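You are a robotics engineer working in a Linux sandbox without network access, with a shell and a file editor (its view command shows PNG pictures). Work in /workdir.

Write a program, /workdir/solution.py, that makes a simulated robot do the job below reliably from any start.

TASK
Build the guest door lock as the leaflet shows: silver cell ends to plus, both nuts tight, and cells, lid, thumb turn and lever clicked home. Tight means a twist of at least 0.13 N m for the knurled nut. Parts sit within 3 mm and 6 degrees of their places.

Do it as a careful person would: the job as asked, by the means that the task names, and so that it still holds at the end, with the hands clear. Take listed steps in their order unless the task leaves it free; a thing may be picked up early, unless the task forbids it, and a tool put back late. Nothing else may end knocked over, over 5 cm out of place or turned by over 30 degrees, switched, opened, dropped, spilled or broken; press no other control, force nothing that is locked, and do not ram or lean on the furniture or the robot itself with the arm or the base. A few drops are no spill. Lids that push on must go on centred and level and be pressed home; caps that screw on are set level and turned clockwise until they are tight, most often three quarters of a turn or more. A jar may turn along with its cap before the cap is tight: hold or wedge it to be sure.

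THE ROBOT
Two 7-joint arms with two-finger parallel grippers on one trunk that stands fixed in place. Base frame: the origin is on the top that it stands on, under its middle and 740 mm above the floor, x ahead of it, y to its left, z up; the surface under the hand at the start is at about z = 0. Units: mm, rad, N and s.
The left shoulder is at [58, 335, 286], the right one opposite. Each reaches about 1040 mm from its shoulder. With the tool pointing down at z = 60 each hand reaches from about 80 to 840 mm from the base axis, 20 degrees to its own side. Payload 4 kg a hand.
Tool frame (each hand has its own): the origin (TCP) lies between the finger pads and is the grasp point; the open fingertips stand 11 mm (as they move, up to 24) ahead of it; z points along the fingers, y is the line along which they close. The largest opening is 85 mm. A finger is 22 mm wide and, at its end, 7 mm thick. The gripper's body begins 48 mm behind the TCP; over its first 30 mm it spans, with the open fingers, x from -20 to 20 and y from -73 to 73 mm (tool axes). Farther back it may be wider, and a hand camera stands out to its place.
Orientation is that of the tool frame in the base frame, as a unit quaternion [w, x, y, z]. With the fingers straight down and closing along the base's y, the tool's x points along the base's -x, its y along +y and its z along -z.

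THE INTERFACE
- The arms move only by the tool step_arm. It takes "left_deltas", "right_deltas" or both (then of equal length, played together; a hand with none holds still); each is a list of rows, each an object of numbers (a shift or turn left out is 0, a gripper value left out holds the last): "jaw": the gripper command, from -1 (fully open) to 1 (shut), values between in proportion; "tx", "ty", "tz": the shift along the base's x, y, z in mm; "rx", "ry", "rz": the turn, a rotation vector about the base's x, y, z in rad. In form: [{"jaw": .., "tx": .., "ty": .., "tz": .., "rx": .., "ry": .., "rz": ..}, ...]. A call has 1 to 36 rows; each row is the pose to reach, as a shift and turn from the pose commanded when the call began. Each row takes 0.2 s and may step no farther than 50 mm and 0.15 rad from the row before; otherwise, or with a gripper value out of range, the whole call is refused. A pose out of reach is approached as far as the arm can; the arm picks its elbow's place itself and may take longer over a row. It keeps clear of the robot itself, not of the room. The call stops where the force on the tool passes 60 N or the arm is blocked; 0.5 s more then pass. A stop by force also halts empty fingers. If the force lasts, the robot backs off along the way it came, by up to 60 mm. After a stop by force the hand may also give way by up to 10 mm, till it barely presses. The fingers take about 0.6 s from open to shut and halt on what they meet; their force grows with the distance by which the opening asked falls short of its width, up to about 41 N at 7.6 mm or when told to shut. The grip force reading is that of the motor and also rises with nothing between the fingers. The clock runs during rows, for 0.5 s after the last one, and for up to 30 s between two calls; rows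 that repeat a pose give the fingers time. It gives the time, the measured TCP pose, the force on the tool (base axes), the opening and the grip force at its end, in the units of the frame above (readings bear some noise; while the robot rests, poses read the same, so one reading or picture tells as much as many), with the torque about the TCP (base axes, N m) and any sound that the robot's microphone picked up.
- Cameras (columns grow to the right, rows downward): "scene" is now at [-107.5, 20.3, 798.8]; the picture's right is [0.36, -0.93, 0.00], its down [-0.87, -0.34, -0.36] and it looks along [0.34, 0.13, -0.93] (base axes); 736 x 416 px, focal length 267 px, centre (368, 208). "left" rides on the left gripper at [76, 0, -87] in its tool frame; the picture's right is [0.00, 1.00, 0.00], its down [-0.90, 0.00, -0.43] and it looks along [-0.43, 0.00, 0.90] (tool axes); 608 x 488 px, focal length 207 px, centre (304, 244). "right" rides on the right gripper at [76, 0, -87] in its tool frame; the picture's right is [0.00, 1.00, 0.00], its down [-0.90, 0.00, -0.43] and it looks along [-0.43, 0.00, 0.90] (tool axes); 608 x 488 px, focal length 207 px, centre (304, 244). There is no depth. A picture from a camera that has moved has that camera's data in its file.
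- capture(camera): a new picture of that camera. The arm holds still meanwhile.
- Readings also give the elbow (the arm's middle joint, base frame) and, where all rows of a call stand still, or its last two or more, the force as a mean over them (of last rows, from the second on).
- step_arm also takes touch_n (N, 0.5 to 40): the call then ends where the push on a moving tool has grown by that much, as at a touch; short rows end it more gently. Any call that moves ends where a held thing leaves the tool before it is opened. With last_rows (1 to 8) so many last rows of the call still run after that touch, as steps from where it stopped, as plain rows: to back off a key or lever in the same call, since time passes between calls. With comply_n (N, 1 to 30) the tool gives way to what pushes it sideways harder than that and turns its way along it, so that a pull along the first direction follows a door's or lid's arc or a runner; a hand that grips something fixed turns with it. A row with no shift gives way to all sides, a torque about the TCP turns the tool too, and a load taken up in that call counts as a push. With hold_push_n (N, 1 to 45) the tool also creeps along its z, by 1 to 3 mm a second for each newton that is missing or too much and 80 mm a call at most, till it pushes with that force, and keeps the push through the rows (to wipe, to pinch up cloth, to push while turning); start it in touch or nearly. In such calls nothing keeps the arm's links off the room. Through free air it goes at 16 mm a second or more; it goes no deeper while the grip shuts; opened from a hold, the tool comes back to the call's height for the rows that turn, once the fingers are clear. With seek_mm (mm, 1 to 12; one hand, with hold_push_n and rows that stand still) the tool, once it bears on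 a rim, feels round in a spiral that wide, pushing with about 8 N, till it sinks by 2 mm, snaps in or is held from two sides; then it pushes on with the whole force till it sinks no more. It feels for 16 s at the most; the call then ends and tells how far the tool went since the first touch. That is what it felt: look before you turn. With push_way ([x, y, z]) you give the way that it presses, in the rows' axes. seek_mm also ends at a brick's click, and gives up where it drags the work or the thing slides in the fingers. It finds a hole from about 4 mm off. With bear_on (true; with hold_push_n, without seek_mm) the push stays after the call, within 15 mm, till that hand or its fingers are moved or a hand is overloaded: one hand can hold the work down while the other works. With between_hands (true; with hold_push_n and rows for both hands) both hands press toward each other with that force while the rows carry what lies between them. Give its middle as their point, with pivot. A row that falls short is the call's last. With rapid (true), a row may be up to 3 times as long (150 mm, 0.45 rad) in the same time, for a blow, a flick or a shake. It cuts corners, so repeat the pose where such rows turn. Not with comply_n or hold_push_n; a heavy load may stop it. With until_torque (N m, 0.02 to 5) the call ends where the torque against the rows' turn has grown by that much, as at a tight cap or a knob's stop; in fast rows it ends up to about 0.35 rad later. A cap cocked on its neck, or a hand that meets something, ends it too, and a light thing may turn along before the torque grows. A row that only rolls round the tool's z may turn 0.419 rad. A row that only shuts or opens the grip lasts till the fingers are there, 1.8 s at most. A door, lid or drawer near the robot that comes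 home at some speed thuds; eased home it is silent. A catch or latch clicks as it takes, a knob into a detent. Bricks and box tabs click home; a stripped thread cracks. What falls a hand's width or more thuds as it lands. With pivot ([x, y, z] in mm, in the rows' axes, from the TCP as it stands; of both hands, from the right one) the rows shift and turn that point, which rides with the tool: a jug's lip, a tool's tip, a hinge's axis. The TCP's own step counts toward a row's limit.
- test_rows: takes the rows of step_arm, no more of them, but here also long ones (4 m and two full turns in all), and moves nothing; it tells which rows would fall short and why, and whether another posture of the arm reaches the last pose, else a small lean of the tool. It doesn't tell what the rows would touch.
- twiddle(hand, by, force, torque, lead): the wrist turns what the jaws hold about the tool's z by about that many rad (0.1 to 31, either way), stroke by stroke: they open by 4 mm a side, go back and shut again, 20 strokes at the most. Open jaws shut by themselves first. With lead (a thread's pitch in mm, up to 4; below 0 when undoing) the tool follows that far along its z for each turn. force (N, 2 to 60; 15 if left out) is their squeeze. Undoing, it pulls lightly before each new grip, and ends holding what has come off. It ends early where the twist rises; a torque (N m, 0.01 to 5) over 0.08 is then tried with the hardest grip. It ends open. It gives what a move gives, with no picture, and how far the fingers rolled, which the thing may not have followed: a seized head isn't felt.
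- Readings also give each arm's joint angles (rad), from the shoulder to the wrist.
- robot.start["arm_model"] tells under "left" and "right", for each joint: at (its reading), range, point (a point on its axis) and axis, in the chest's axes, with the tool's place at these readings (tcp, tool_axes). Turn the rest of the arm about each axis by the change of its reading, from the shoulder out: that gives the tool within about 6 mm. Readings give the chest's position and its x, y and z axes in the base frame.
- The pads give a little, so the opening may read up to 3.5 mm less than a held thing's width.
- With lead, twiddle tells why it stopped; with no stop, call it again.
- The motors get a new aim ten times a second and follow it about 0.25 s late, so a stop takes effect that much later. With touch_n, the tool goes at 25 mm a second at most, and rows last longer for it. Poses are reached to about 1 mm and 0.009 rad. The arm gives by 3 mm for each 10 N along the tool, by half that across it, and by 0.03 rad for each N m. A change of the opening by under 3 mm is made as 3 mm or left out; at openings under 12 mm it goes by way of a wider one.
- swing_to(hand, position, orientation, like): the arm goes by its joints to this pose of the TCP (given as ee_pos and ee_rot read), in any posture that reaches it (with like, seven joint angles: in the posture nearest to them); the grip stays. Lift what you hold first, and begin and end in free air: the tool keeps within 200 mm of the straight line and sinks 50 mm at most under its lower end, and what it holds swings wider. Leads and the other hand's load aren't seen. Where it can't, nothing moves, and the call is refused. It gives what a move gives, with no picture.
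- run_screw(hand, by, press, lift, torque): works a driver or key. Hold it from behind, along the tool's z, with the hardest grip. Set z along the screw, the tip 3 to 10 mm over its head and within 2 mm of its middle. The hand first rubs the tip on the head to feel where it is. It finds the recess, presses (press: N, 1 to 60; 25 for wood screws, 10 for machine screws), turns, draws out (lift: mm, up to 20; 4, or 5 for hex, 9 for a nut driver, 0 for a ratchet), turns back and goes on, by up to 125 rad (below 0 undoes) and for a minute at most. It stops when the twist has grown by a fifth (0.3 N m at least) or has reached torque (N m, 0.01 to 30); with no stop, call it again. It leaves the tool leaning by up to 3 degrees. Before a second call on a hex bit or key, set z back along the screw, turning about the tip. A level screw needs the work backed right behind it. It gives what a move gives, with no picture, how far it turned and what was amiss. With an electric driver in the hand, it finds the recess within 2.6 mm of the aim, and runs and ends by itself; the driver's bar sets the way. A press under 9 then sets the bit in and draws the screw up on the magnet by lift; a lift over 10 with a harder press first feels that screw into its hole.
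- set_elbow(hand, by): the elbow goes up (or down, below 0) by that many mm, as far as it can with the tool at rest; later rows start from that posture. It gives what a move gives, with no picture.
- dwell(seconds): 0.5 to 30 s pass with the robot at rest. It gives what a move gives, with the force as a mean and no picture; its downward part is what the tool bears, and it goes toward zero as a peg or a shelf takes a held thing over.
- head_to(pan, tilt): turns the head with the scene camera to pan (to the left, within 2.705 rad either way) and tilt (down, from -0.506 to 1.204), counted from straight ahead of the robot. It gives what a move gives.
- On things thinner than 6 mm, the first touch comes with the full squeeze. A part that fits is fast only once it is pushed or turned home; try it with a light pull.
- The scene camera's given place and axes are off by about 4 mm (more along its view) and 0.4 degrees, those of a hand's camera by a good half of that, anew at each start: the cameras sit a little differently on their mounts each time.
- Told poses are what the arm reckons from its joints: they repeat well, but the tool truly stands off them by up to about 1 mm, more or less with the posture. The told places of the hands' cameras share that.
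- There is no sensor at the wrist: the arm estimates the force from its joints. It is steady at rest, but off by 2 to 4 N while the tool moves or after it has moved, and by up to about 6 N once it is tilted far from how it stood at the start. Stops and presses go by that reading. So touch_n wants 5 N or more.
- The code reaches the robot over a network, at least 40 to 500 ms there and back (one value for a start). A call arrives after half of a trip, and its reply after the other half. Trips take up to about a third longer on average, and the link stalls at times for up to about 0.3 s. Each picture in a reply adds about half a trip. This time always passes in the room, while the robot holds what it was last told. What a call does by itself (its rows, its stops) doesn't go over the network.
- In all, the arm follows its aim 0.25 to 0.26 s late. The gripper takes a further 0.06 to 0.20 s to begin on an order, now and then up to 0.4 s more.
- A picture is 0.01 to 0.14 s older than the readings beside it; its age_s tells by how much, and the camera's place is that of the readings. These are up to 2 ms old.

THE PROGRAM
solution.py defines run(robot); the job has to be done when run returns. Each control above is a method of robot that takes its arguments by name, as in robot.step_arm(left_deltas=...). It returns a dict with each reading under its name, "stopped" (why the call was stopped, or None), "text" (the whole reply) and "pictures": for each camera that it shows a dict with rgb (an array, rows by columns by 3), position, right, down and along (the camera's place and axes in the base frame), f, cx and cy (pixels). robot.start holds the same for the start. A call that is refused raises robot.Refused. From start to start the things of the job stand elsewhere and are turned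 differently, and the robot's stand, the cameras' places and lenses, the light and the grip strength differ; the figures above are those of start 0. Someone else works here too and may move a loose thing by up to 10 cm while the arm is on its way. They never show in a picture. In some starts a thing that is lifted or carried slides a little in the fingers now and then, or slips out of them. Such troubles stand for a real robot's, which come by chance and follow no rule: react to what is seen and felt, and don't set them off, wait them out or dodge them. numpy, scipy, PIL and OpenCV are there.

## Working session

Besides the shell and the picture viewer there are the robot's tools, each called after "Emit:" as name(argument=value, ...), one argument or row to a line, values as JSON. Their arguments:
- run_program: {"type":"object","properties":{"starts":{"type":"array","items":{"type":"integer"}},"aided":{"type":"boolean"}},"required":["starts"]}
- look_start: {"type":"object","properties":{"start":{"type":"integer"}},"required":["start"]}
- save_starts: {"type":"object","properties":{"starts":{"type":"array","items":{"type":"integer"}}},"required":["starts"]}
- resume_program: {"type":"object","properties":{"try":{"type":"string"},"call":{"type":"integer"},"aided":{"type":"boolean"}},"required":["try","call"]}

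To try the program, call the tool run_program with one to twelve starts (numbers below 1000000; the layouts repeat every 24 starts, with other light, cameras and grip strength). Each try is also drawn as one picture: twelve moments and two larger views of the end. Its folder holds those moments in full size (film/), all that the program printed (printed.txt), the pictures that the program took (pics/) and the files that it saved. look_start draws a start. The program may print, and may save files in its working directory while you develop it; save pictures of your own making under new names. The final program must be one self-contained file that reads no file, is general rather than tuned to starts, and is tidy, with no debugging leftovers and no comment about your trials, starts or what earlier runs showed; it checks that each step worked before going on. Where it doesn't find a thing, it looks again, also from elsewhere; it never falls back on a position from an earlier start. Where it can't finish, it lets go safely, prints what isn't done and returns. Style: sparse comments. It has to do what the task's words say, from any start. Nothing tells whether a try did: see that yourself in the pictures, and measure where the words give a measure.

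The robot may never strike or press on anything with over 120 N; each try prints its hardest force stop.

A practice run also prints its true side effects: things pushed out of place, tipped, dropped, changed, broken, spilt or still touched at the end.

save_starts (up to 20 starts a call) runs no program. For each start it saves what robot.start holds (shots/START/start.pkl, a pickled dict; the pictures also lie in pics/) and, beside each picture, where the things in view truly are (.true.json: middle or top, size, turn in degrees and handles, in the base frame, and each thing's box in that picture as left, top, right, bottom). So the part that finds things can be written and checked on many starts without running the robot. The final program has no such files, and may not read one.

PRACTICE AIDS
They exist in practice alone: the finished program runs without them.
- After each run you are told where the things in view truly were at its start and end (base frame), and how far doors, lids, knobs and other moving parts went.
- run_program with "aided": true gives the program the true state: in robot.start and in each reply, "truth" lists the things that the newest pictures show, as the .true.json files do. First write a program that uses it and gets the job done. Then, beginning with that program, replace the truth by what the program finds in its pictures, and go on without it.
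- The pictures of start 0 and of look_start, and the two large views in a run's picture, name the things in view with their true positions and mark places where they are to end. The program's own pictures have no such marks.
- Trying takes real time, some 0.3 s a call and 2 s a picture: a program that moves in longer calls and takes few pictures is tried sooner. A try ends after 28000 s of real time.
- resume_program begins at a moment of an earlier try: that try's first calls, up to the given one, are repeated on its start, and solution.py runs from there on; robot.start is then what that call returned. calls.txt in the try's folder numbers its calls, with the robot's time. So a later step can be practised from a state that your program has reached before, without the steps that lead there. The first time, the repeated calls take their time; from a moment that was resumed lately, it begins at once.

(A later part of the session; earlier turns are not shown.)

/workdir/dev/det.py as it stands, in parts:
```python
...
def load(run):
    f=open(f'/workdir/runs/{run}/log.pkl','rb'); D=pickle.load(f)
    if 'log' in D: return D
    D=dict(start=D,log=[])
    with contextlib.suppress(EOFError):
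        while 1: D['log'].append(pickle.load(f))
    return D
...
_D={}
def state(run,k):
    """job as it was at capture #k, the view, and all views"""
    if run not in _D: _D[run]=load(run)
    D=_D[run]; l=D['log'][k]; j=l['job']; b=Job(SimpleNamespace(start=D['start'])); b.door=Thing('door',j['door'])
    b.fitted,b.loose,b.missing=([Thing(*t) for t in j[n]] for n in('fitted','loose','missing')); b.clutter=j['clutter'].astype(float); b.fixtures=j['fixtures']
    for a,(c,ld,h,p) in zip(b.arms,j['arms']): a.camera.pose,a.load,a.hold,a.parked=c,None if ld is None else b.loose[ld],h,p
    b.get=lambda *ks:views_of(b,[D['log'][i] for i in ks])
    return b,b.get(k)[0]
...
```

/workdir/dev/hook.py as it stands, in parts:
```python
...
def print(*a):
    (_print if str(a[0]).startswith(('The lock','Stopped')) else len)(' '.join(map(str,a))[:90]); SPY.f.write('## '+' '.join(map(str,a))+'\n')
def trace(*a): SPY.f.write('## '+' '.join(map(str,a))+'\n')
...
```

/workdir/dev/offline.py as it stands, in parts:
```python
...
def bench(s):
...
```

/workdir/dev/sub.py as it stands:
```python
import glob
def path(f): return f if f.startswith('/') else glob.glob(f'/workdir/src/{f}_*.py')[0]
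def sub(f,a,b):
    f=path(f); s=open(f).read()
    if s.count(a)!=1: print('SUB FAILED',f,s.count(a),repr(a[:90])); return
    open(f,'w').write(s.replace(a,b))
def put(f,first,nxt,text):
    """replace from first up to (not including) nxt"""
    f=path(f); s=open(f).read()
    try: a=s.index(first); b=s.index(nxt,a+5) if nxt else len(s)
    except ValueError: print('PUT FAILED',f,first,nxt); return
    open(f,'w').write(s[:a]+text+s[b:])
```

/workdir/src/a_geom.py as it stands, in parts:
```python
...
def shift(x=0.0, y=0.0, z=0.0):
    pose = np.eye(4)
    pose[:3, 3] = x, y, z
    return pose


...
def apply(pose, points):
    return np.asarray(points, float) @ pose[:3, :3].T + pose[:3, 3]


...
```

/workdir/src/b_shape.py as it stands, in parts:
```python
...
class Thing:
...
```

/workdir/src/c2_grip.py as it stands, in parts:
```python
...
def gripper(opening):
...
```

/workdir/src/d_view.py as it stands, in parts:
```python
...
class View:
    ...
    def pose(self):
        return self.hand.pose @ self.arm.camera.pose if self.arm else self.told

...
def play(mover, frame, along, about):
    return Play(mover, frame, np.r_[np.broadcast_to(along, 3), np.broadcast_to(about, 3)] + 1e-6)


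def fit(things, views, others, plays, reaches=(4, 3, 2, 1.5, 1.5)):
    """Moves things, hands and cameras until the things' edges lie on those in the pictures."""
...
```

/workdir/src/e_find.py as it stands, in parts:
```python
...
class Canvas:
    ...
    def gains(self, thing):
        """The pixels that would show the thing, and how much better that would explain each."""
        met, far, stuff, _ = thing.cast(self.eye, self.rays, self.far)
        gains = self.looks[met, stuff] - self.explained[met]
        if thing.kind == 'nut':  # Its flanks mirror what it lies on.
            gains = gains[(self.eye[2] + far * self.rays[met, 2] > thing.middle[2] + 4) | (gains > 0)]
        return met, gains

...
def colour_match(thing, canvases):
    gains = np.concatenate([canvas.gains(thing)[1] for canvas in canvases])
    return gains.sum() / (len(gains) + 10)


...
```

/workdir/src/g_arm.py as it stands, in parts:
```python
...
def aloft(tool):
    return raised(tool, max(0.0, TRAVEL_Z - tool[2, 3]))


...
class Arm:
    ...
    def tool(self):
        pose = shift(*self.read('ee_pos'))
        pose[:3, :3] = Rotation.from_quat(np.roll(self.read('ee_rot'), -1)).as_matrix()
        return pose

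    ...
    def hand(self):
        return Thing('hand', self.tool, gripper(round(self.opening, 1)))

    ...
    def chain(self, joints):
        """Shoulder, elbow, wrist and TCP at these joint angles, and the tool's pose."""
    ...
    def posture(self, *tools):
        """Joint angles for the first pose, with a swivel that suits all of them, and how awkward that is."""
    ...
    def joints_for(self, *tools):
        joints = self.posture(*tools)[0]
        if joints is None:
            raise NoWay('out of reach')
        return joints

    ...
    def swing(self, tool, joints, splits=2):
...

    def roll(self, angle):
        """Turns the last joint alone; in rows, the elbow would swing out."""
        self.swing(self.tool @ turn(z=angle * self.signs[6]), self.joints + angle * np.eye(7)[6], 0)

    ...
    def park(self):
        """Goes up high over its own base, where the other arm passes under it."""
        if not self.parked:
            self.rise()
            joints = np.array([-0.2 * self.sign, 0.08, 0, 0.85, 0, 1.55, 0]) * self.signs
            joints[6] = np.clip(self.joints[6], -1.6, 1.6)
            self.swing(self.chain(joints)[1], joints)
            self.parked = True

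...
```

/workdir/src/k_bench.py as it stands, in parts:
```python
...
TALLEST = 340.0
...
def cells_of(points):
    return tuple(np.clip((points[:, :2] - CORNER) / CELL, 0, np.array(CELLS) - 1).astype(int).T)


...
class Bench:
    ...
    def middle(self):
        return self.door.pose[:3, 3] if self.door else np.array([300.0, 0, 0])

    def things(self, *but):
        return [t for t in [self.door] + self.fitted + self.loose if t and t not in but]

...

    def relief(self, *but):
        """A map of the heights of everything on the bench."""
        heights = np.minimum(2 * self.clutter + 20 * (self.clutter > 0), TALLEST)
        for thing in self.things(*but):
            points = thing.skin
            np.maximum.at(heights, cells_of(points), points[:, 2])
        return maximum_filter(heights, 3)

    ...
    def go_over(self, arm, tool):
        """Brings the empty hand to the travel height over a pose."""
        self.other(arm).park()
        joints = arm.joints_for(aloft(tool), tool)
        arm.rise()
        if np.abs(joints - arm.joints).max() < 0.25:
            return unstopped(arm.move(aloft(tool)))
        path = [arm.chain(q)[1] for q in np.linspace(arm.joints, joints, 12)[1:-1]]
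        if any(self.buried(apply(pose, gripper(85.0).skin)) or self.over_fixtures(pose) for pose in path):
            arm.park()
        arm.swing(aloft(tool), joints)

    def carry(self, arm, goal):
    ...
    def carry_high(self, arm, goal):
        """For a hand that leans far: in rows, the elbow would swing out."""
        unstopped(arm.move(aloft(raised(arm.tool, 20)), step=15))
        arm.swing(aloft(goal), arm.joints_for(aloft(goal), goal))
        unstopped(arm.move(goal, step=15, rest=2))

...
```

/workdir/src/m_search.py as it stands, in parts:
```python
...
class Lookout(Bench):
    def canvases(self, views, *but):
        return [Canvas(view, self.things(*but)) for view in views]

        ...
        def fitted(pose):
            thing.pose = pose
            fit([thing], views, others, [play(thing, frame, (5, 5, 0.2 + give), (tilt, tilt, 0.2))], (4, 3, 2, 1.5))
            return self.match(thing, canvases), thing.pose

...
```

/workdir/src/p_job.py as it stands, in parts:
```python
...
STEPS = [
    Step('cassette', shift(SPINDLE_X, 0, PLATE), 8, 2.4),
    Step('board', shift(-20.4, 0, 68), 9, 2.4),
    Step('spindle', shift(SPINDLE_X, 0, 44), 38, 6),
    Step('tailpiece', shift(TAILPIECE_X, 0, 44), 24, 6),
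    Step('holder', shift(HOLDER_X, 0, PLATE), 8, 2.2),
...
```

View /tmp/m.png

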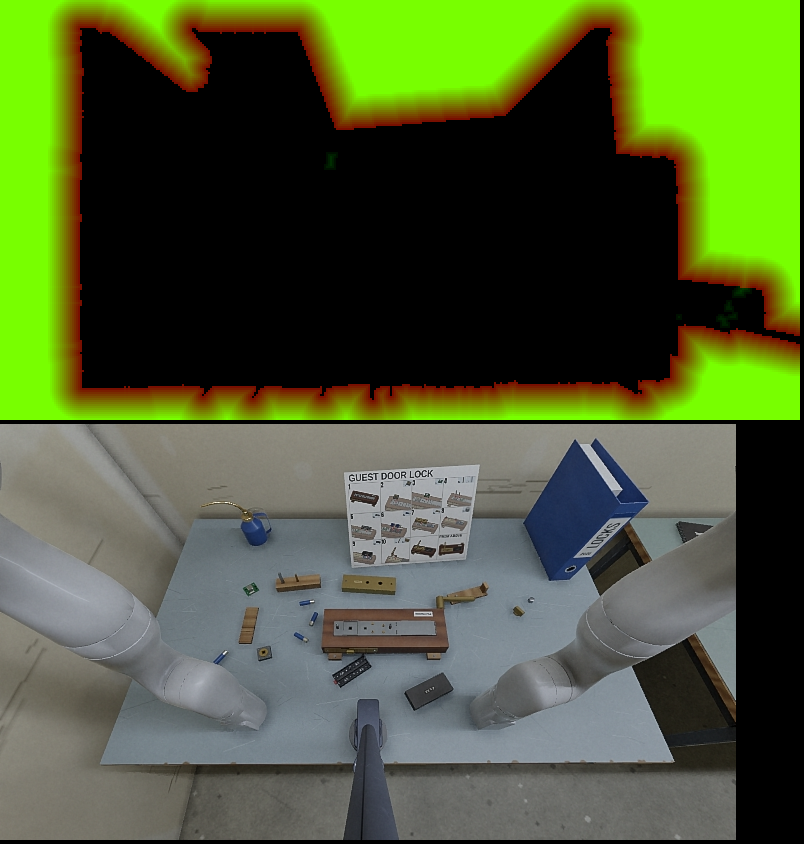

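```bash
cd /workdir; grep -E '^(19[0-9]|20[0-9]|21[0-9]|22[0-3]) |^## look' runs/035_start291/trace.txt | awk '/^19/{f=1} f' | sed -E 's/ +/ /g' | cut -c1-100 | head -38; cd dev; ./p <<'EOF'
from det import *
D=load('035_start291')
print([(k,l['n']) for k,l in enumerate(D['log']) if any('binder' in t['name'] for t in l['truth'] or [])])
EOF
```

```text
190 t533.8 swing l p[254.6, 10.0, 210.2] F[-0.1, -3.0, 0.7] w85.1 g0.0 ey240.0 
191 t535.5 step_ l p[255.1, 9.5, 169.9] F[-1.1, -0.8, 2.4] w85.1 g0.1 ey219.0 
192 capture left #46
193 t537.6 step_ l p[255.3, 9.6, 209.9] F[-0.9, -1.5, 0.7] w85.1 g0.1 ey241.0 
194 t541.5 swing l p[526.8, 236.0, 649.4] F[-0.7, -1.9, 0.3] w85.1 g0.0 ey328.1 
195 t554.5 swing r p[255.0, -470.4, 209.9] F[0.2, 0.5, 2.9] w85.1 g0.0 ey-328.1 
196 t556.0 step_ r p[254.5, -469.8, 170.5] F[-0.3, -0.6, 0.5] w85.1 g0.0 ey-345.9 
197 capture right #47
198 t557.8 step_ r p[254.5, -469.7, 209.8] F[0.0, -0.6, 1.6] w85.1 g0.1 ey-328.0 
199 t565.7 swing r p[454.7, -230.4, 209.5] F[-1.1, -0.5, -0.6] w85.1 g0.1 ey-303.0 
200 t567.2 step_ r p[454.4, -230.0, 170.7] F[0.5, 0.2, 1.0] w85.1 g0.0 ey-297.9 
201 capture right #48
202 t569.2 step_ r p[454.7, -230.0, 209.9] F[-0.2, -0.6, 1.2] w85.1 g0.1 ey-303.1 
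203 t572.1 swing r p[454.7, -470.2, 209.9] F[0.6, 0.5, 0.4] w85.1 g0.0 ey-385.0 
204 t573.6 step_ r p[454.9, -470.5, 169.9] F[-0.8, 0.3, 1.5] w85.1 g0.0 ey-390.9 
205 capture right #49
206 t575.6 step_ r p[454.6, -470.2, 210.7] F[0.3, -0.6, 1.3] w85.1 g0.1 ey-382.9 
207 t579.0 swing r p[525.9, -234.9, 649.7] F[-1.4, 1.1, 0.8] w85.1 g0.1 ey-330.9 
208 t584.6 swing r p[254.4, 249.9, 210.3] F[-0.2, 0.0, 0.2] w85.1 g0.0 ey-46.9 
209 t586.4 step_ r p[255.2, 250.0, 169.7] F[-0.2, -0.2, 1.1] w85.1 g0.1 ey-40.0 
210 capture right #50
## look near [ 504.08 -748.9 35. ]
211 t593.6 step_ r p[255.5, 249.1, 210.0] F[0.7, -0.4, -0.3] w85.1 g0.0 ey-48.0 
212 t597.3 swing r p[526.0, -235.6, 649.6] F[0.5, 0.9, 3.5] w85.1 g0.0 ey-326.0 
213 t610.1 swing r p[445.0, -650.1, 209.8] F[0.8, -0.4, 2.8] w85.1 g0.0 ey-466.2 
214 t611.6 step_ r p[445.4, -649.4, 170.1] F[-0.1, -0.5, 2.6] w85.1 g0.0 ey-476.1 
215 capture right #51
216 t613.4 step_ r p[445.4, -650.3, 210.2] F[-1.1, 1.2, 1.3] w85.1 g0.1 ey-469.0 
217 t623.9 swing r p[365.5, -650.0, 209.9] F[-0.5, -1.1, 1.5] w85.1 g0.1 ey-454.0 
218 t625.4 step_ r p[364.8, -649.2, 170.0] F[0.0, -0.2, 1.0] w85.1 g0.0 ey-469.1 
219 capture right #52
## look all over spindle
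220 t627.9 step_ r p[364.6, -650.0, 209.9] F[-0.1, 1.2, 1.5] w85.1 g0.0 ey-455.0 
221 t636.7 swing r p[134.7, -590.5, 210.3] F[1.8, -0.3, 0.9] w85.1 g0.1 ey-347.1 
222 t638.5 step_ r p[135.1, -589.7, 170.0] F[0.6, 0.2, 2.5] w85.1 g0.0 ey-379.0 
223 capture right #53
## look near [ 237.67 -736.04 35. ]
## look near [ 112.96 -867.82 35.01]
[(5, 21), (47, 197), (49, 205), (51, 215), (52, 219), (56, 235), (61, 257), (62, 261), (63, 265), (71, 298), (85, 352), (87, 360), (89, 370), (90, 375), (101, 423)]
```

```bash
cd /workdir/dev; export OMP_NUM_THREADS=1; ./p <<'EOF'
from sub import *
sub('g',"    def roll(self, angle):",'''    def travel(self, joints):
        """Swings to a posture, with the hand drawn in on the way if that keeps it farther off the fixtures."""
        ends = [self.chain(q)[1] for q in (self.joints, joints)]
        vias = [self.posture(shift(*(self.shoulder - tool[:3, 3]) * [0.3, 0.3, 0]) @ tool)[0] for tool in ends]
        routes = [[joints]] + [[via, joints] for via in vias if via is not None]
        for stop in min(routes, key=lambda stops: self.bench.intrusion(self, stops) + 6 * len(stops)):
            trace('  via', self.chain(stop)[1][:3, 3]) if stop is not joints else None  # dbg
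            self.swing(self.chain(stop)[1], stop)

    def roll(self, angle):''')
sub('g',"            self.swing(self.chain(joints)[1], joints)\n            self.parked","            self.travel(joints)\n            self.parked")
sub('k',"        arm.swing(aloft(tool), joints)\n","        arm.travel(joints)\n")
sub('k',"        arm.swing(aloft(goal), arm.joints_for(aloft(goal), goal))","        arm.travel(arm.joints_for(aloft(goal), goal))")
sub('k',"    def relief(self, *but):",'''    def intrusion(self, arm, stops):
        """How deep the hand might get into the fixtures as it swings through these postures."""
        path = np.vstack([np.linspace(a, b, 12, False) for a, b in zip([arm.joints] + stops, stops)])
        points = np.vstack([apply(arm.chain(q)[1], gripper(85.0).skin) for q in path])
        return (self.clutter * self.fixtures)[cells_of(points[points[:, 2] < TALLEST + 20])].max(initial=0)

    def relief(self, *but):''')
EOF
cat > /tmp/a.py <<'EOF'
from det import *
import det,sys
b,v=state('035_start291',50); arm=b.arms[1]
park=np.array([-0.2*arm.sign,0.08,0,0.85,0,1.55,0])*arm.signs
for k in (49,51,52,61,85,87,89):
    v=b.get(k)[0]; arm=v.arm; tool=aloft(arm.tool); q=arm.posture(tool)[0]
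    if q is None: continue
    park=np.array([-0.2*arm.sign,0.08,0,0.85,0,1.55,0])*arm.signs
    b.reading=dict(b.reading); b.reading[arm.side+'_joint angles']=park
    via=arm.posture(shift(*(arm.shoulder-tool[:3,3])*[.3,.3,0])@tool)[0]
    print(k,tool[:3,3],b.intrusion(arm,[q]),via is not None and b.intrusion(arm,[via,q]))
n=m=0
for s in range(276,288):
    run=f'034_start{s}'; det._D.clear(); b,v=state(run,20); L=det._D[run]['log']
    for k in range(17,len(L)):
        arm=b.arms[L[k]['h']=='right']; b.reading=dict(L[k]['last']); tool=aloft(arm.tool); q=arm.posture(tool)[0]
        if q is None: continue
        b.reading[arm.side+'_joint angles']=np.array([-0.2*arm.sign,0.08,0,0.85,0,1.55,0])*arm.signs
        via=arm.posture(shift(*(arm.shoulder-tool[:3,3])*[.3,.3,0])@tool)[0]; a=b.intrusion(arm,[q]); n+=1
        if a>0: print(s,k,L[k]['tag'],tool[:3,3].round(),round(a),via is not None and round(b.intrusion(arm,[via,q])))
print(n)
EOF
cat > /tmp/b.py <<'EOF'
from det import *
import det,collections
pos=collections.defaultdict(list); neg=collections.defaultdict(list)
for run in [f'034_start{s}' for s in range(276,288)]+[f'029_start{s}' for s in range(264,276)]:
    det._D.clear(); det._D[run]=load(run); L=det._D[run]['log']; nf=[len(l['job']['fitted']) if l.get('job') else 0 for l in L]
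    for k in range(17,len(L)-1):
        if nf[k+1]==nf[k]+1 and nf[k] in (0,1,2,3,4,8,9):
            b,v=state(run,k); V=b.get(k-1,k); kind,pose=L[k+1]['job']['fitted'][-1]
            b.loose=[t for t in b.loose if not(t.kind==kind and norm(t.middle[:2]-pose[:2,3])<30)]
            for u in V: fit([b.door],[u],b.things(b.door),[play(u.hand,u.hand.pose,1.0,0.002)])
            t=Thing(kind,pose); pos[kind].append(colour_match(t,b.canvases(V)))
            b.fitted.append(t); nxt=STEPS[nf[k]+1]; u=Thing(nxt.kind,b.door.pose@nxt.seat); C=b.canvases(V)
            if sum(len(c.gains(u)[0]) for c in C)>100: neg[nxt.kind].append(colour_match(u,C))
for k in pos: print(k,'pos',np.sort(pos[k])[:4],np.median(pos[k]).round(2),'neg',np.sort(neg[k])[-4:])
EOF
./p < /tmp/a.py > /tmp/a.out 2>&1 & ./p < /tmp/b.py; wait; cat /tmp/a.out
```

```text
cassette pos [0.33 0.33 0.33 0.33] 0.37 neg []
board pos [0.25 0.26 0.3  0.31] 0.37 neg [-0.36 -0.34 -0.34 -0.29]
spindle pos [-0.1  -0.08 -0.06 -0.06] -0.01 neg [-0.2  -0.2  -0.2  -0.18]
tailpiece pos [0.2  0.21 0.27 0.29] 0.51 neg [-0.34 -0.33 -0.32 -0.28]
holder pos [0.63 0.78 0.79 0.8 ] 0.88 neg [-0.45 -0.44 -0.42 -0.35]
cell pos [0.38 0.68 0.68 0.77] 0.83 neg [-0.91 -0.91 -0.9  -0.79]
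cover pos [0.86 0.89 0.9  0.91] 0.93 neg [-0.5  -0.49 -0.48 -0.45]
49 [ 454.9 -470.5  210. ] 0.0 0.0
51 [ 445.4 -649.4  210. ] 30.0 0.0
52 [ 364.8 -649.2  210. ] 0.0 0.0
61 [ 326.9 -686.1  210. ] 5.0 0.0
85 [ 254.3 -470.   210. ] 0.0 0.0
87 [ 454.5 -469.5  210. ] 0.0 0.0
89 [ 449.2 -697.5  210. ] 60.0 0.0
276 55 cell [571. 445. 210.] 70 14
276 75 thumb turn [ 628. -157.  210.] 10 5
277 77 nut [ 342. -237.  210.] 7 0
277 85 lever [386.  60. 210.] 46 20
277 91 lever [437.  -3. 250.] 40 0
278 26 spindle [494.  32. 210.] 18 18
278 30 tailpiece [500. -18. 210.] 53 42
278 38 cell [ 418. -119.  210.] 15 0
278 77 thumb turn [ 440. -310.  210.] 27 0
278 79 thumb turn [ 421. -343.  210.] 15 0
278 80 thumb turn [ 420. -323.  210.] 15 0
278 81 thumb turn [ 421. -329.  210.] 10 0
278 85 lever [ 456. -246.  210.] 18 0
278 86 lever [432. -15. 244.] 20 0
279 31 board [509.  79. 210.] 26 0
279 69 nut [ 582. -252.  210.] 16 0
279 84 lever [ 525. -167.  210.] 14 0
280 58 nut [ 510. -169.  210.] 25 0
281 25 spindle [475. 191. 210.] 56 0
281 29 tailpiece [469. 142. 210.] 50 0
281 44 cell [523. 264. 210.] 34 11
281 51 cell [ 412. -106.  210.] 5 0
281 52 cell [451. -65. 210.] 40 0
281 53 cell [453. -96. 210.] 40 0
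281 54 cell [ 452. -116.  210.] 50 0
281 55 cell [ 452. -106.  210.] 50 0
281 65 nut [ 658. -337.  210.] 43 29
281 71 thumb turn [ 430. -275.  210.] 38 0
281 72 thumb turn [ 430. -254.  210.] 21 0
281 73 thumb turn [ 430. -265.  210.] 15 0
281 75 lever [  79. -516.  210.] 20 50
281 76 lever [420. -22. 260.] 5 0
282 66 lid [ 486. -246.  210.] 5 0
282 70 thumb turn [ 625. -530.  210.] 60 0
282 72 lever [506. -91. 210.] 40 15
283 66 thumb turn [497. -93. 210.] 5 0
283 72 thumb turn [497. -93. 210.] 5 0
283 79 lever [ 568. -545.  210.] 36 0
284 42 cell [ 523. -195.  210.] 20 0
284 58 nut [ 438. -724.  210.] 35 0
285 21 board [385. 112. 210.] 7 0
285 37 cell [448. 104. 210.] 45 0
285 50 cell [422. 109. 210.] 25 0
285 51 cell [399. 170. 210.] 21 0
285 67 lever [ 473. -128.  210.] 52 0
286 26 spindle [507.  56. 210.] 55 40
286 30 tailpiece [475.  17. 210.] 20 5
286 64 lid [ 477. -257.  210.] 15 0
286 70 lever [ 584. -451.  210.] 51 34
287 19 cassette [504. 128. 210.] 25 0
287 20 cassette [540. 159. 210.] 35 0
287 21 cassette [541. 159. 210.] 30 0
287 22 cassette [551. 159. 210.] 40 5
287 51 cell [517. 124. 210.] 15 0
287 58 cell [521.  15. 210.] 30 0
287 59 cell [521. -17. 210.] 26 0
287 60 cell [522. -36. 210.] 27 0
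287 61 cell [522. -27. 210.] 27 0
794
```

```bash
cd /workdir; ls; wc -l src/*.py; cat dev/build.sh; cat src/m_search.py
```

```text
__pycache__
dev
old
pics
runs
shots
solution.py
src
start0
    80 src/a_geom.py
   158 src/b_shape.py
    24 src/c2_grip.py
   120 src/c_models.py
   208 src/d_view.py
   252 src/e_find.py
   290 src/g_arm.py
   210 src/h_plan.py
   171 src/k_bench.py
   345 src/m_search.py
   383 src/p_job.py
  2241 total
#!/bin/bash
# build.sh [trial.py] -> dev build ; build.sh final -> clean build
cd /workdir
if [ "$1" = final ]; then cat src/*.py | grep -v '# dbg$' > solution.py; else cat src/*.py "$@" dev/hook.py > solution.py; fi
python3 -m py_compile solution.py && wc -l solution.py

# ---------------------------------------------------------------- keeping track of things

SURE, LIKELY = 1.2, 0.7
SMALL = 25
GLANCES = np.array([0, 0.6, -0.6, 1.2, -1.2, 1.6, -1.6])
ASIDES = [0 * X] + [apply(turn(z=k * pi / 4), far * X) for far in (70, 140, 230) for k in (0, 1, -1, 2, -2, 3, -3, 4)]


def turned(thing, angle, axis=Z):
    """The thing, turned about one of its own axes."""
    centre = thing.shape.middle + [2.5 * (thing.kind == 'holder'), 0, 0]
    return Thing(thing.kind, thing.pose @ shift(*centre) @ turn(*angle * axis) @ shift(*-centre))


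def best_of(thing, canvases):
    """The pictures that show most of a thing."""
    counts = np.array([len(canvas.gains(thing)[0]) for canvas in canvases])
    return [canvases[k] for k in np.argsort(-counts)[:4] if counts[k] >= counts.max() / 6]


class Lookout(Bench):
    def canvases(self, views, *but):
        return [Canvas(view, self.things(*but)) for view in views]

    def base_of(self, thing):
        """What the thing stands in or on, if anything."""
        kind, place = STANDS.get(thing.kind, (None, None))
        return next((t for t in self.loose if t.kind == kind and abs(thing.pose[2, 2]) > 0.9
                     and t.gap(thing.skin) < 1), None)

    def riders(self, base):
        return [t for t in self.loose if self.base_of(t) is base]

    def forget(self, thing):
        for gone in [t for t in self.loose if t is thing] + self.riders(thing):
            self.loose.remove(gone)
            self.missing.append(gone)

    def note(self, thing):
        self.missing.remove(thing)
        self.loose.append(thing)
        near = norm(GROUND - thing.middle, axis=2) < thing.shape.radius + 20
        if self.clutter[near].max(initial=0) < thing.shape.radius + 15:
            self.clutter[near] = 0

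    def match(self, thing, canvases, *but):
        """How well the pictures bear a thing out, up to 2."""
        views = [canvas.view for canvas in canvases]
        edges = edge_support(thing, views, self.things(thing, *but))
        thing.dbg = colour_match(thing, canvases), edges, strangeness(thing, canvases)  # dbg
        if self.base_of(thing):
            return 3 * edges
        wrong_side = (thing.kind in PRINTED and abs(thing.pose[2, 2]) > 0.9
                      and has_print(thing, views) != (thing.pose[2, 2] > 0))
        if thing.kind == 'nut' and abs(thing.pose[2, 2]) < 0.5:
            edges += streaks(thing, views)
        return colour_match(thing, canvases) + edges - strangeness(thing, canvases) - 0.5 * wrong_side

    def orient(self, thing, canvases):
        """Turns a thing whose ends differ the way that the pictures show. Tells whether it was otherwise."""
        if thing.kind == 'nut' and wrong_end(thing, [canvas.view for canvas in canvases]):
            thing.pose = turned(thing, pi, X).pose
            return True
        count = {'board': 4, 'holder': 2, 'cell': 2, 'cover': 2, 'lid': 2}.get(thing.kind, 1)
        if count == 1:
            return False
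        options = [turned(thing, 2 * pi * k / count) for k in range(count)]
        scores = np.array([self.match(t, canvases, thing) for t in options])
        if thing.kind == 'lid':
            scores += [3 * lettering(t, [canvas.view for canvas in canvases]) for t in options]
        if thing.kind == 'holder':
            scores += [red_tab(t, canvases) for t in options]
        thing.margin = np.diff(np.sort(scores)[-2:])[0]  # dbg
        scores[0] += 0.003
        thing.pose = options[scores.argmax()].pose
        return scores.argmax() > 0

    def examine(self, thing, canvases, give=0.0):
        """Fits a lying thing to the pictures that show most of it. Its height may be off by give."""
        def fitted(pose):
            thing.pose = pose
            fit([thing], views, others, [play(thing, frame, (5, 5, 0.2 + give), (tilt, tilt, 0.2))], (4, 3, 2, 1.5))
            return self.match(thing, canvases), thing.pose

        canvases = best_of(thing, canvases)
        views, others = [canvas.view for canvas in canvases], self.things(thing)
        first, frame, tilt = thing.pose, shift(*thing.middle), give / thing.shape.radius
        span = max(8, thing.shape.radius / 6)
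        poses = sweep(thing, views, others, frame, (span, span, 0, 0, 0, min(0.2, span / thing.shape.radius)))[:3]
        merits = [colour_match(Thing(thing.kind, pose), canvases) - 0.05 * rank for rank, pose in enumerate(poses)]
        thing.pose = max(fitted(first), fitted(poses[np.argmax(merits)]), key=lambda pair: pair[0])[1]
        if self.orient(thing, canvases) or give:
            fitted(thing.pose)
        if thing.kind == 'cell':
            thing.pose = turned(thing, -np.arctan2(*thing.pose[2, 1:3]), X).pose
        thing.pose = raised(thing.pose, max(0, -0.5 - thing.skin[:, 2].min()))
        return self.match(thing, canvases)

    def floor_under(self, points):
        """The heights of what lies under the points."""
        eye = points.mean(0) + 1e6 * UP
        rays = (points - eye) / norm(points - eye, axis=1)[:, None]
        far = eye[2] / -rays[:, 2]
        for thing in self.things():
            met, reach, *_ = thing.cast(eye, rays, far)
            far[met] = reach
        return eye[2] + far * rays[:, 2]

    def toppled(self, kind, pose):
        """The thing, with its middle where it is, tilted so that it lies as low as it can."""
        for _ in range(4):
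            points = apply(pose, SHAPES[kind].skin)
            centre = points.mean(0)
            x, y, _ = (points - centre).T
            rise, *tilts = linprog([1, 2, 2, 2, 2], -np.c_[np.ones(len(x)), y, -x, -y, x],
                                   points[:, 2] - self.floor_under(points), bounds=[(None, None)] + [(0, 0.3)] * 4).x
            pose = shift(*centre + rise * UP) @ turn(*np.subtract(tilts[:2], tilts[2:])) @ shift(*-centre) @ pose
            if max(tilts) < 0.29 or SHAPES[kind].radius < SMALL:
                break
        return pose

    def resting(self, kind, pose):
        """The poses in which a thing might come to rest there, each with how far its height is in doubt."""
        points = apply(pose, SHAPES[kind].skin)
        floor = self.floor_under(points)
        levels = np.unique(np.percentile(floor, (10, 70), method='nearest').round())
        found = [(raised(pose, level - points[:, 2].min()), 0) for level in levels]
        if np.ptp(floor) > 1:
            give = 3 if SHAPES[kind].radius < SMALL else np.clip(np.ptp(floor) / 10, 2, 6)
            found.append((self.toppled(kind, pose), give))
        return found

    def sightings(self, kind, canvases, ground, fresh):
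        """Where a thing seems to be, as (match, thing), best first. While fresh, things lie as they were laid out."""
        base, place = STANDS.get(kind, (None, None))
        stands = [Thing(kind, t.pose @ same @ place) for t in self.loose if t.kind == base for same in alike(base)]
        found = [(self.match(t, best_of(t, canvases)), t) for t in stands]
        ups = RESTS[kind][:(kind not in PINS) + (kind == 'lever') if fresh else None]
        count = 2 + 2 * sum(t.kind == kind for t in self.missing)
        seeds = sorted([s for up in ups for s in likely_poses(kind, up, canvases, ground, count)], key=lambda s: -s[0])
        for score, seed in seeds[:count + len(ups)]:
            centre = apply(seed, SHAPES[kind].middle)
            if score < max(0.0, 0.3 * seeds[0][0]) or self.fixtures[cells_of(centre[None])]:
                continue
            doubt = 0.08 * (not fresh and seed[2, :3] @ ups[0] < 0.9)
            spins = 10 if SHAPES[kind].radius < SMALL and abs(seed[2, 2]) < 0.9 else 1
            for yaw in np.linspace(0, 2 * pi, spins, False):
                for pose, give in self.resting(kind, flat(*centre, yaw) @ shift(*-centre) @ seed):
                    guess = Thing(kind, pose)
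                    match = self.examine(guess, canvases, give) - 0.03 * give - doubt
                    sunk = 0 if fresh else -min(t.gap(guess.skin) for t in self.things())
                    found.append((match - 0.1 * np.clip(sunk - 1.5, 0, 3), guess))
        found.sort(key=lambda pair: -pair[0])
        self.log.append((kind, fresh, [(q, t, 0) for q, t in found]))  # dbg
        return [(match, t) for k, (match, t) in enumerate(found) if all(t.gap(u.skin) > 0 for _, u in found[:k])]

    def ground(self, centre, reach):
        """A grid of points around a centre, on top of what is known to lie there."""
        axes = [np.arange(c - r, c + r, 3.0) for c, r in zip(centre[:2], np.broadcast_to(reach, 2))]
        plan = np.stack(np.meshgrid(*axes, indexing='ij'), -1)
        heights = minimum_filter(self.relief(), 5) * (self.clutter == 0)
        return np.dstack([plan, heights[cells_of(plan.reshape(-1, 2))].reshape(plan.shape[:2])])

    def search(self, canvases, centre, reach, fresh=False, likely=LIKELY):
        """Finds what is missing within reach of a point, the sure and large things first. Returns the doubtful."""
        while canvases:
            ground, kinds = self.ground(centre, reach), [t.kind for t in self.missing]
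            seen = {kind: self.sightings(kind, canvases, ground, fresh) for kind in dict.fromkeys(kinds)}
            pool = [pair for kind, found in seen.items() for pair in found[:kinds.count(kind)] if pair[0] > likely]
            if not pool:
                return seen
            least, taken = min(SURE, max(match for match, _ in pool) - 0.15), []
            for match, guess in sorted(pool, key=lambda pair: -pair[1].shape.radius):
                if match > least and all(t.gap(guess.skin) > 3 for t in taken):
                    thing = next(t for t in self.missing if t.kind == guess.kind)
                    thing.pose = guess.pose
                    thing.dbg, thing.margin = guess.dbg, getattr(guess, 'margin', 9)  # dbg
                    self.note(thing)
                    taken.append(thing)
            for canvas in canvases:
                canvas.paint(*taken)
        return {}

    def map_clutter(self, canvases):
        """Marks the ground that nothing known explains. Returns the large patches of it, with what lies behind them."""
        points = GROUND.reshape(-1, 3)
        odd, weights = np.zeros(len(points)), np.full(len(points), 0.01)
        for canvas in canvases:
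            seen, at, weight = canvas.locate(points)
            odd[seen] += weight * (1 - canvas.explained[at])
            weights[seen] += weight
        odd = cv2.morphologyEx(np.uint8(odd > 0.6 * weights).reshape(CELLS), cv2.MORPH_OPEN, np.ones((3, 3)))
        _, labels, stats, _ = cv2.connectedComponentsWithStats(odd)
        large = np.uint8(odd * (stats[labels, cv2.CC_STAT_AREA] > 600))
        centre, size = ((self.middle[:2] - CORNER) / CELL)[::-1], CELLS[::-1]
        behind = np.maximum.accumulate(cv2.warpPolar(large, (300, 720), centre, 300, cv2.WARP_FILL_OUTLIERS), 1)
        behind = cv2.warpPolar(behind, size, centre, 300, cv2.WARP_INVERSE_MAP | cv2.WARP_FILL_OUTLIERS)
        self.clutter = CELL * distance_transform_edt(odd | behind)
        return (large | behind) > 0

    def overview(self, pan=0.0):
        for arm in self.arms:
            arm.park()
        self.robot.head_to(pan=pan, tilt=1.1)
        return View(self.robot.capture(camera='scene')['pictures']['scene'], self)

    def find_door(self):
        for pan in (0.0, -0.5, 0.5):
            view = self.overview(pan)
            canvases, found = self.canvases([view]), []
            for (_, pose), flip in itertools.product(likely_poses('door', Z, canvases, GROUND + 25 * UP, 2), (0, pi)):
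                door = Thing('door', raised(pose, -25) @ turn(z=flip))
                sweep(door, [view], [], door.pose, (20, 20, 0, 0, 0, 0.08))
                fit([door], [view], [], [play(door, door.pose, (10, 10, 0.1), (0, 0, 0.1))])
                found.append((colour_match(door, canvases) + edge_support(door, [view], []), door))
            match, door = max(found, key=lambda pair: pair[0])
            if match > 1:
                self.door = door
                return view
        raise Trouble('the door is not to be seen')

    def view_door(self, arm):
        """Poses for pictures of the door at four turns of the hand."""
        door, tools = self.door, []
        for quarter, wanted in enumerate((40, -110, -70, 80)):
            yaw = yaw_of(door.pose) + quarter * pi / 2
            for x in sorted(np.arange(-180, 181, 20), key=lambda x: abs(x - wanted)):
                tool = self.viewpoint([arm], *apply(door.pose, (x, 0, 0))[:2], 150, (yaw, yaw + 0.5, yaw - 0.5))[1]
                if tool is not None:
                    tools.append(tool)
                    break
        return tools

    def calibrate(self, views):
        """Finds the door, and where the cameras truly sit on the hands."""
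        door, hands = self.door, [v.hand for v in views]
        plays = lambda: ([play(door, door.pose, (10, 10, 0.3), (0, 0, 0.05))]
                         + [play(arm.camera, MOUNT, (2, 2, 3), 0.004) for arm in self.arms])
        sweep(door, views, [], door.pose, (18, 18, 0, 0, 0, 0.04), 19)
        for _ in range(3):
            fit([door] + hands, views, [], plays(), (8, 6, 5, 4))
        fit([door] + hands, views, [], plays() + [play(hand, hand.pose, 0.4, 0.001) for hand in hands])
        print('door', door.pose[:3, 3], np.degrees(yaw_of(door.pose)), edge_support(door, views, []), *[untwist(inv(MOUNT) @ arm.camera.pose) * [1, 1, 1, 1e3, 1e3, 1e3] for arm in self.arms])  # dbg

    def pictures(self, stops):
        """Pictures from these (arm, tool pose) pairs, as far as they can be reached."""
        views, stops = [], [(arm, tool) for arm, tool in stops if arm]
        for arm, tool in sorted(stops, key=lambda s: (s[0].parked, s[0].sign, s[0].posture(aloft(s[1]), s[1])[0][6])):
            with contextlib.suppress(Trouble):
                views.append(self.look_from(arm, tool))
        return views

    def tour(self, spots, z):
        """Stops for pictures of spots, given from the door. The hand looks at the far ones from beyond them."""
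        return [self.viewpoint(self.arms, *self.middle[:2] + (x, y), z, pi * (x > 0) + GLANCES) for x, y in spots]

    def survey(self):
        overview = self.find_door()
        stops = self.tour(itertools.product((190, -120), (-460, -230, 230, 460)), 230)
        stops += [(arm, tool) for arm in self.arms for tool in self.view_door(arm)]
        self.map_clutter(self.canvases([overview]))
        views = self.pictures(stops)
        self.calibrate(views)
        for _ in range(2):
            rests = [t for t in self.loose if t.kind == 'rest']
            for thing in [t for t in self.loose if t.kind in GRIPS and any(rest.gap(t.skin) < 3 for rest in rests)]:
                self.forget(thing)
            self.search(self.canvases(views), self.middle + (40, 0, 0), (350, 650), fresh=True)
        self.fixtures = self.map_clutter(self.canvases(views + [overview]))
        print('missing', [t.kind for t in self.missing], 'weak', [(t.kind, round(float(sum(t.dbg[:2]) - t.dbg[2]), 2)) for t in self.loose if sum(t.dbg[:2]) - t.dbg[2] < 0.9 and t.kind not in STANDS])  # dbg

    def close_ups(self, point, z, yaw, back):
        """Pictures of a point from two sides, with the hand over it and at that height where it can be."""
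        at_hand, stops = [arm for arm in self.arms if not arm.parked], []
        points = point + 10 * np.array([0 * X, X, Y, -X, -Y])
        points[:, 2] = self.floor_under(points) + 6
        for yaws in (yaw + GLANCES, yaw + pi + GLANCES):
            tries = itertools.product(ASIDES, (at_hand, self.arms), (z, z + 45, TRAVEL_Z))
            found = (self.viewpoint(arms, *(point + aside)[:2], height, yaws, points, back)
                     for aside, arms, height in tries)
            stops.append(next((stop for stop in found if stop[0]), (None, None)))
        return self.pictures(stops)

    def look_for(self, lost, likely=LIKELY):
        """Searches near where a thing last was, and takes a closer look at what it finds."""
        self.forget(lost)
        point = lost.middle
        trace('look near', point)  # dbg
        before, views = list(self.loose), self.close_ups(point, 170, 0, 40)
        self.search(self.canvases(views), point, 170, likely=likely)
        for thing in [t for t in self.loose if t not in before and t.kind in GRIPS and not self.base_of(t)]:
            trace('  found', thing.kind, thing.middle, 'up', thing.pose[2, :3], np.array(thing.dbg), SPY.off(thing))  # dbg
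            self.forget(thing)
            yaw = np.arctan2(*thing.pose[1::-1, 2]) if abs(thing.pose[2, 2]) < 0.9 else pi / 2
            views += self.close_ups(thing.middle, thing.skin[:, 2].max() + 70, yaw, -10)
            self.search(self.canvases(views), thing.middle, 40 + thing.shape.radius, likely=likely)
            for t in self.loose[-1:]: trace('  closer', t.kind, t.middle, 'up', t.pose[2, :3], np.array(t.dbg), SPY.off(t))  # dbg

    def hunt(self, kind):
        """The loose things of a kind. Failing any, it looks all over the bench."""
        known = lambda: [t for t in self.loose if t.kind == kind]
        for offset, z, likely in ((0, 210, 0.6), (60, 170, 0.55), (-60, 170, 0.5)):
            if known():
                break
            trace('look all over', kind)  # dbg
            spots = itertools.product((170 + offset / 2, -140 + offset), np.linspace(-480, 480, 5) + offset)
            canvases = self.canvases(self.pictures(self.tour(spots, z)))
            doubtful = [t for _, t in self.search(canvases, self.middle, (400, 700)).get(kind, [])[:2]]
            for lead in known() + doubtful + [t for t in self.missing if t.kind == kind and t.pose is not None]:
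                if lead in self.loose or not known():
                    self.look_for(lead, likely)
        if not known():
            raise Gone(f'the {kind} is not to be found')
        return known()

    def confirm(self, part, view):
        """Fits a part to a close picture, and looks for neighbours that have gone. Tells whether all is as it was."""
        canvas, = self.canvases([view])
        gone = [t for t in self.loose if canvas.lacks(t)]
        for thing in gone:
            trace('gone', thing.kind, thing.middle)  # dbg
            self.forget(thing)
        if gone:
            self.search(self.canvases([view]), part.middle, 250)
            return False
        base = self.base_of(part) or part
        first, riders = base.pose, self.riders(base)
        self.forget(base)
        canvases = self.canvases([view])
        match = self.examine(base, canvases)
        others = self.sightings(base.kind, canvases, self.ground(base.middle, 130), False)
        trace('  confirm', base.kind, round(float(match), 2), np.array(base.dbg), untwist(inv(first) @ base.pose)[[0, 1, 2, 5]], [round(float(q), 2) for q, _ in others[:2]], SPY.off(base))  # dbg
        rivals = [(better, t) for better, t in others if better > max(match + 0.2, LIKELY + 0.1)]
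        if rivals and rivals[0][1].gap(base.skin) < 0:
            match, base.pose = rivals[0][0], rivals[0][1].pose
        elif rivals and match < 0.45 or max(match, edge_support(base, [view], self.things())) < LIKELY / 2:
            raise Lost(part, 'it is not where it was')
        self.note(base)
        for rider in riders:
            rider.pose = base.pose @ inv(first) @ rider.pose
            self.note(rider)
        if base is not part and self.match(part, canvases) < 0.4:
            raise Lost(part, 'it is not where it was')
        return norm((base.pose - first)[:3, 3]) < 5 and angle_between(base.pose, first) < 0.25
```

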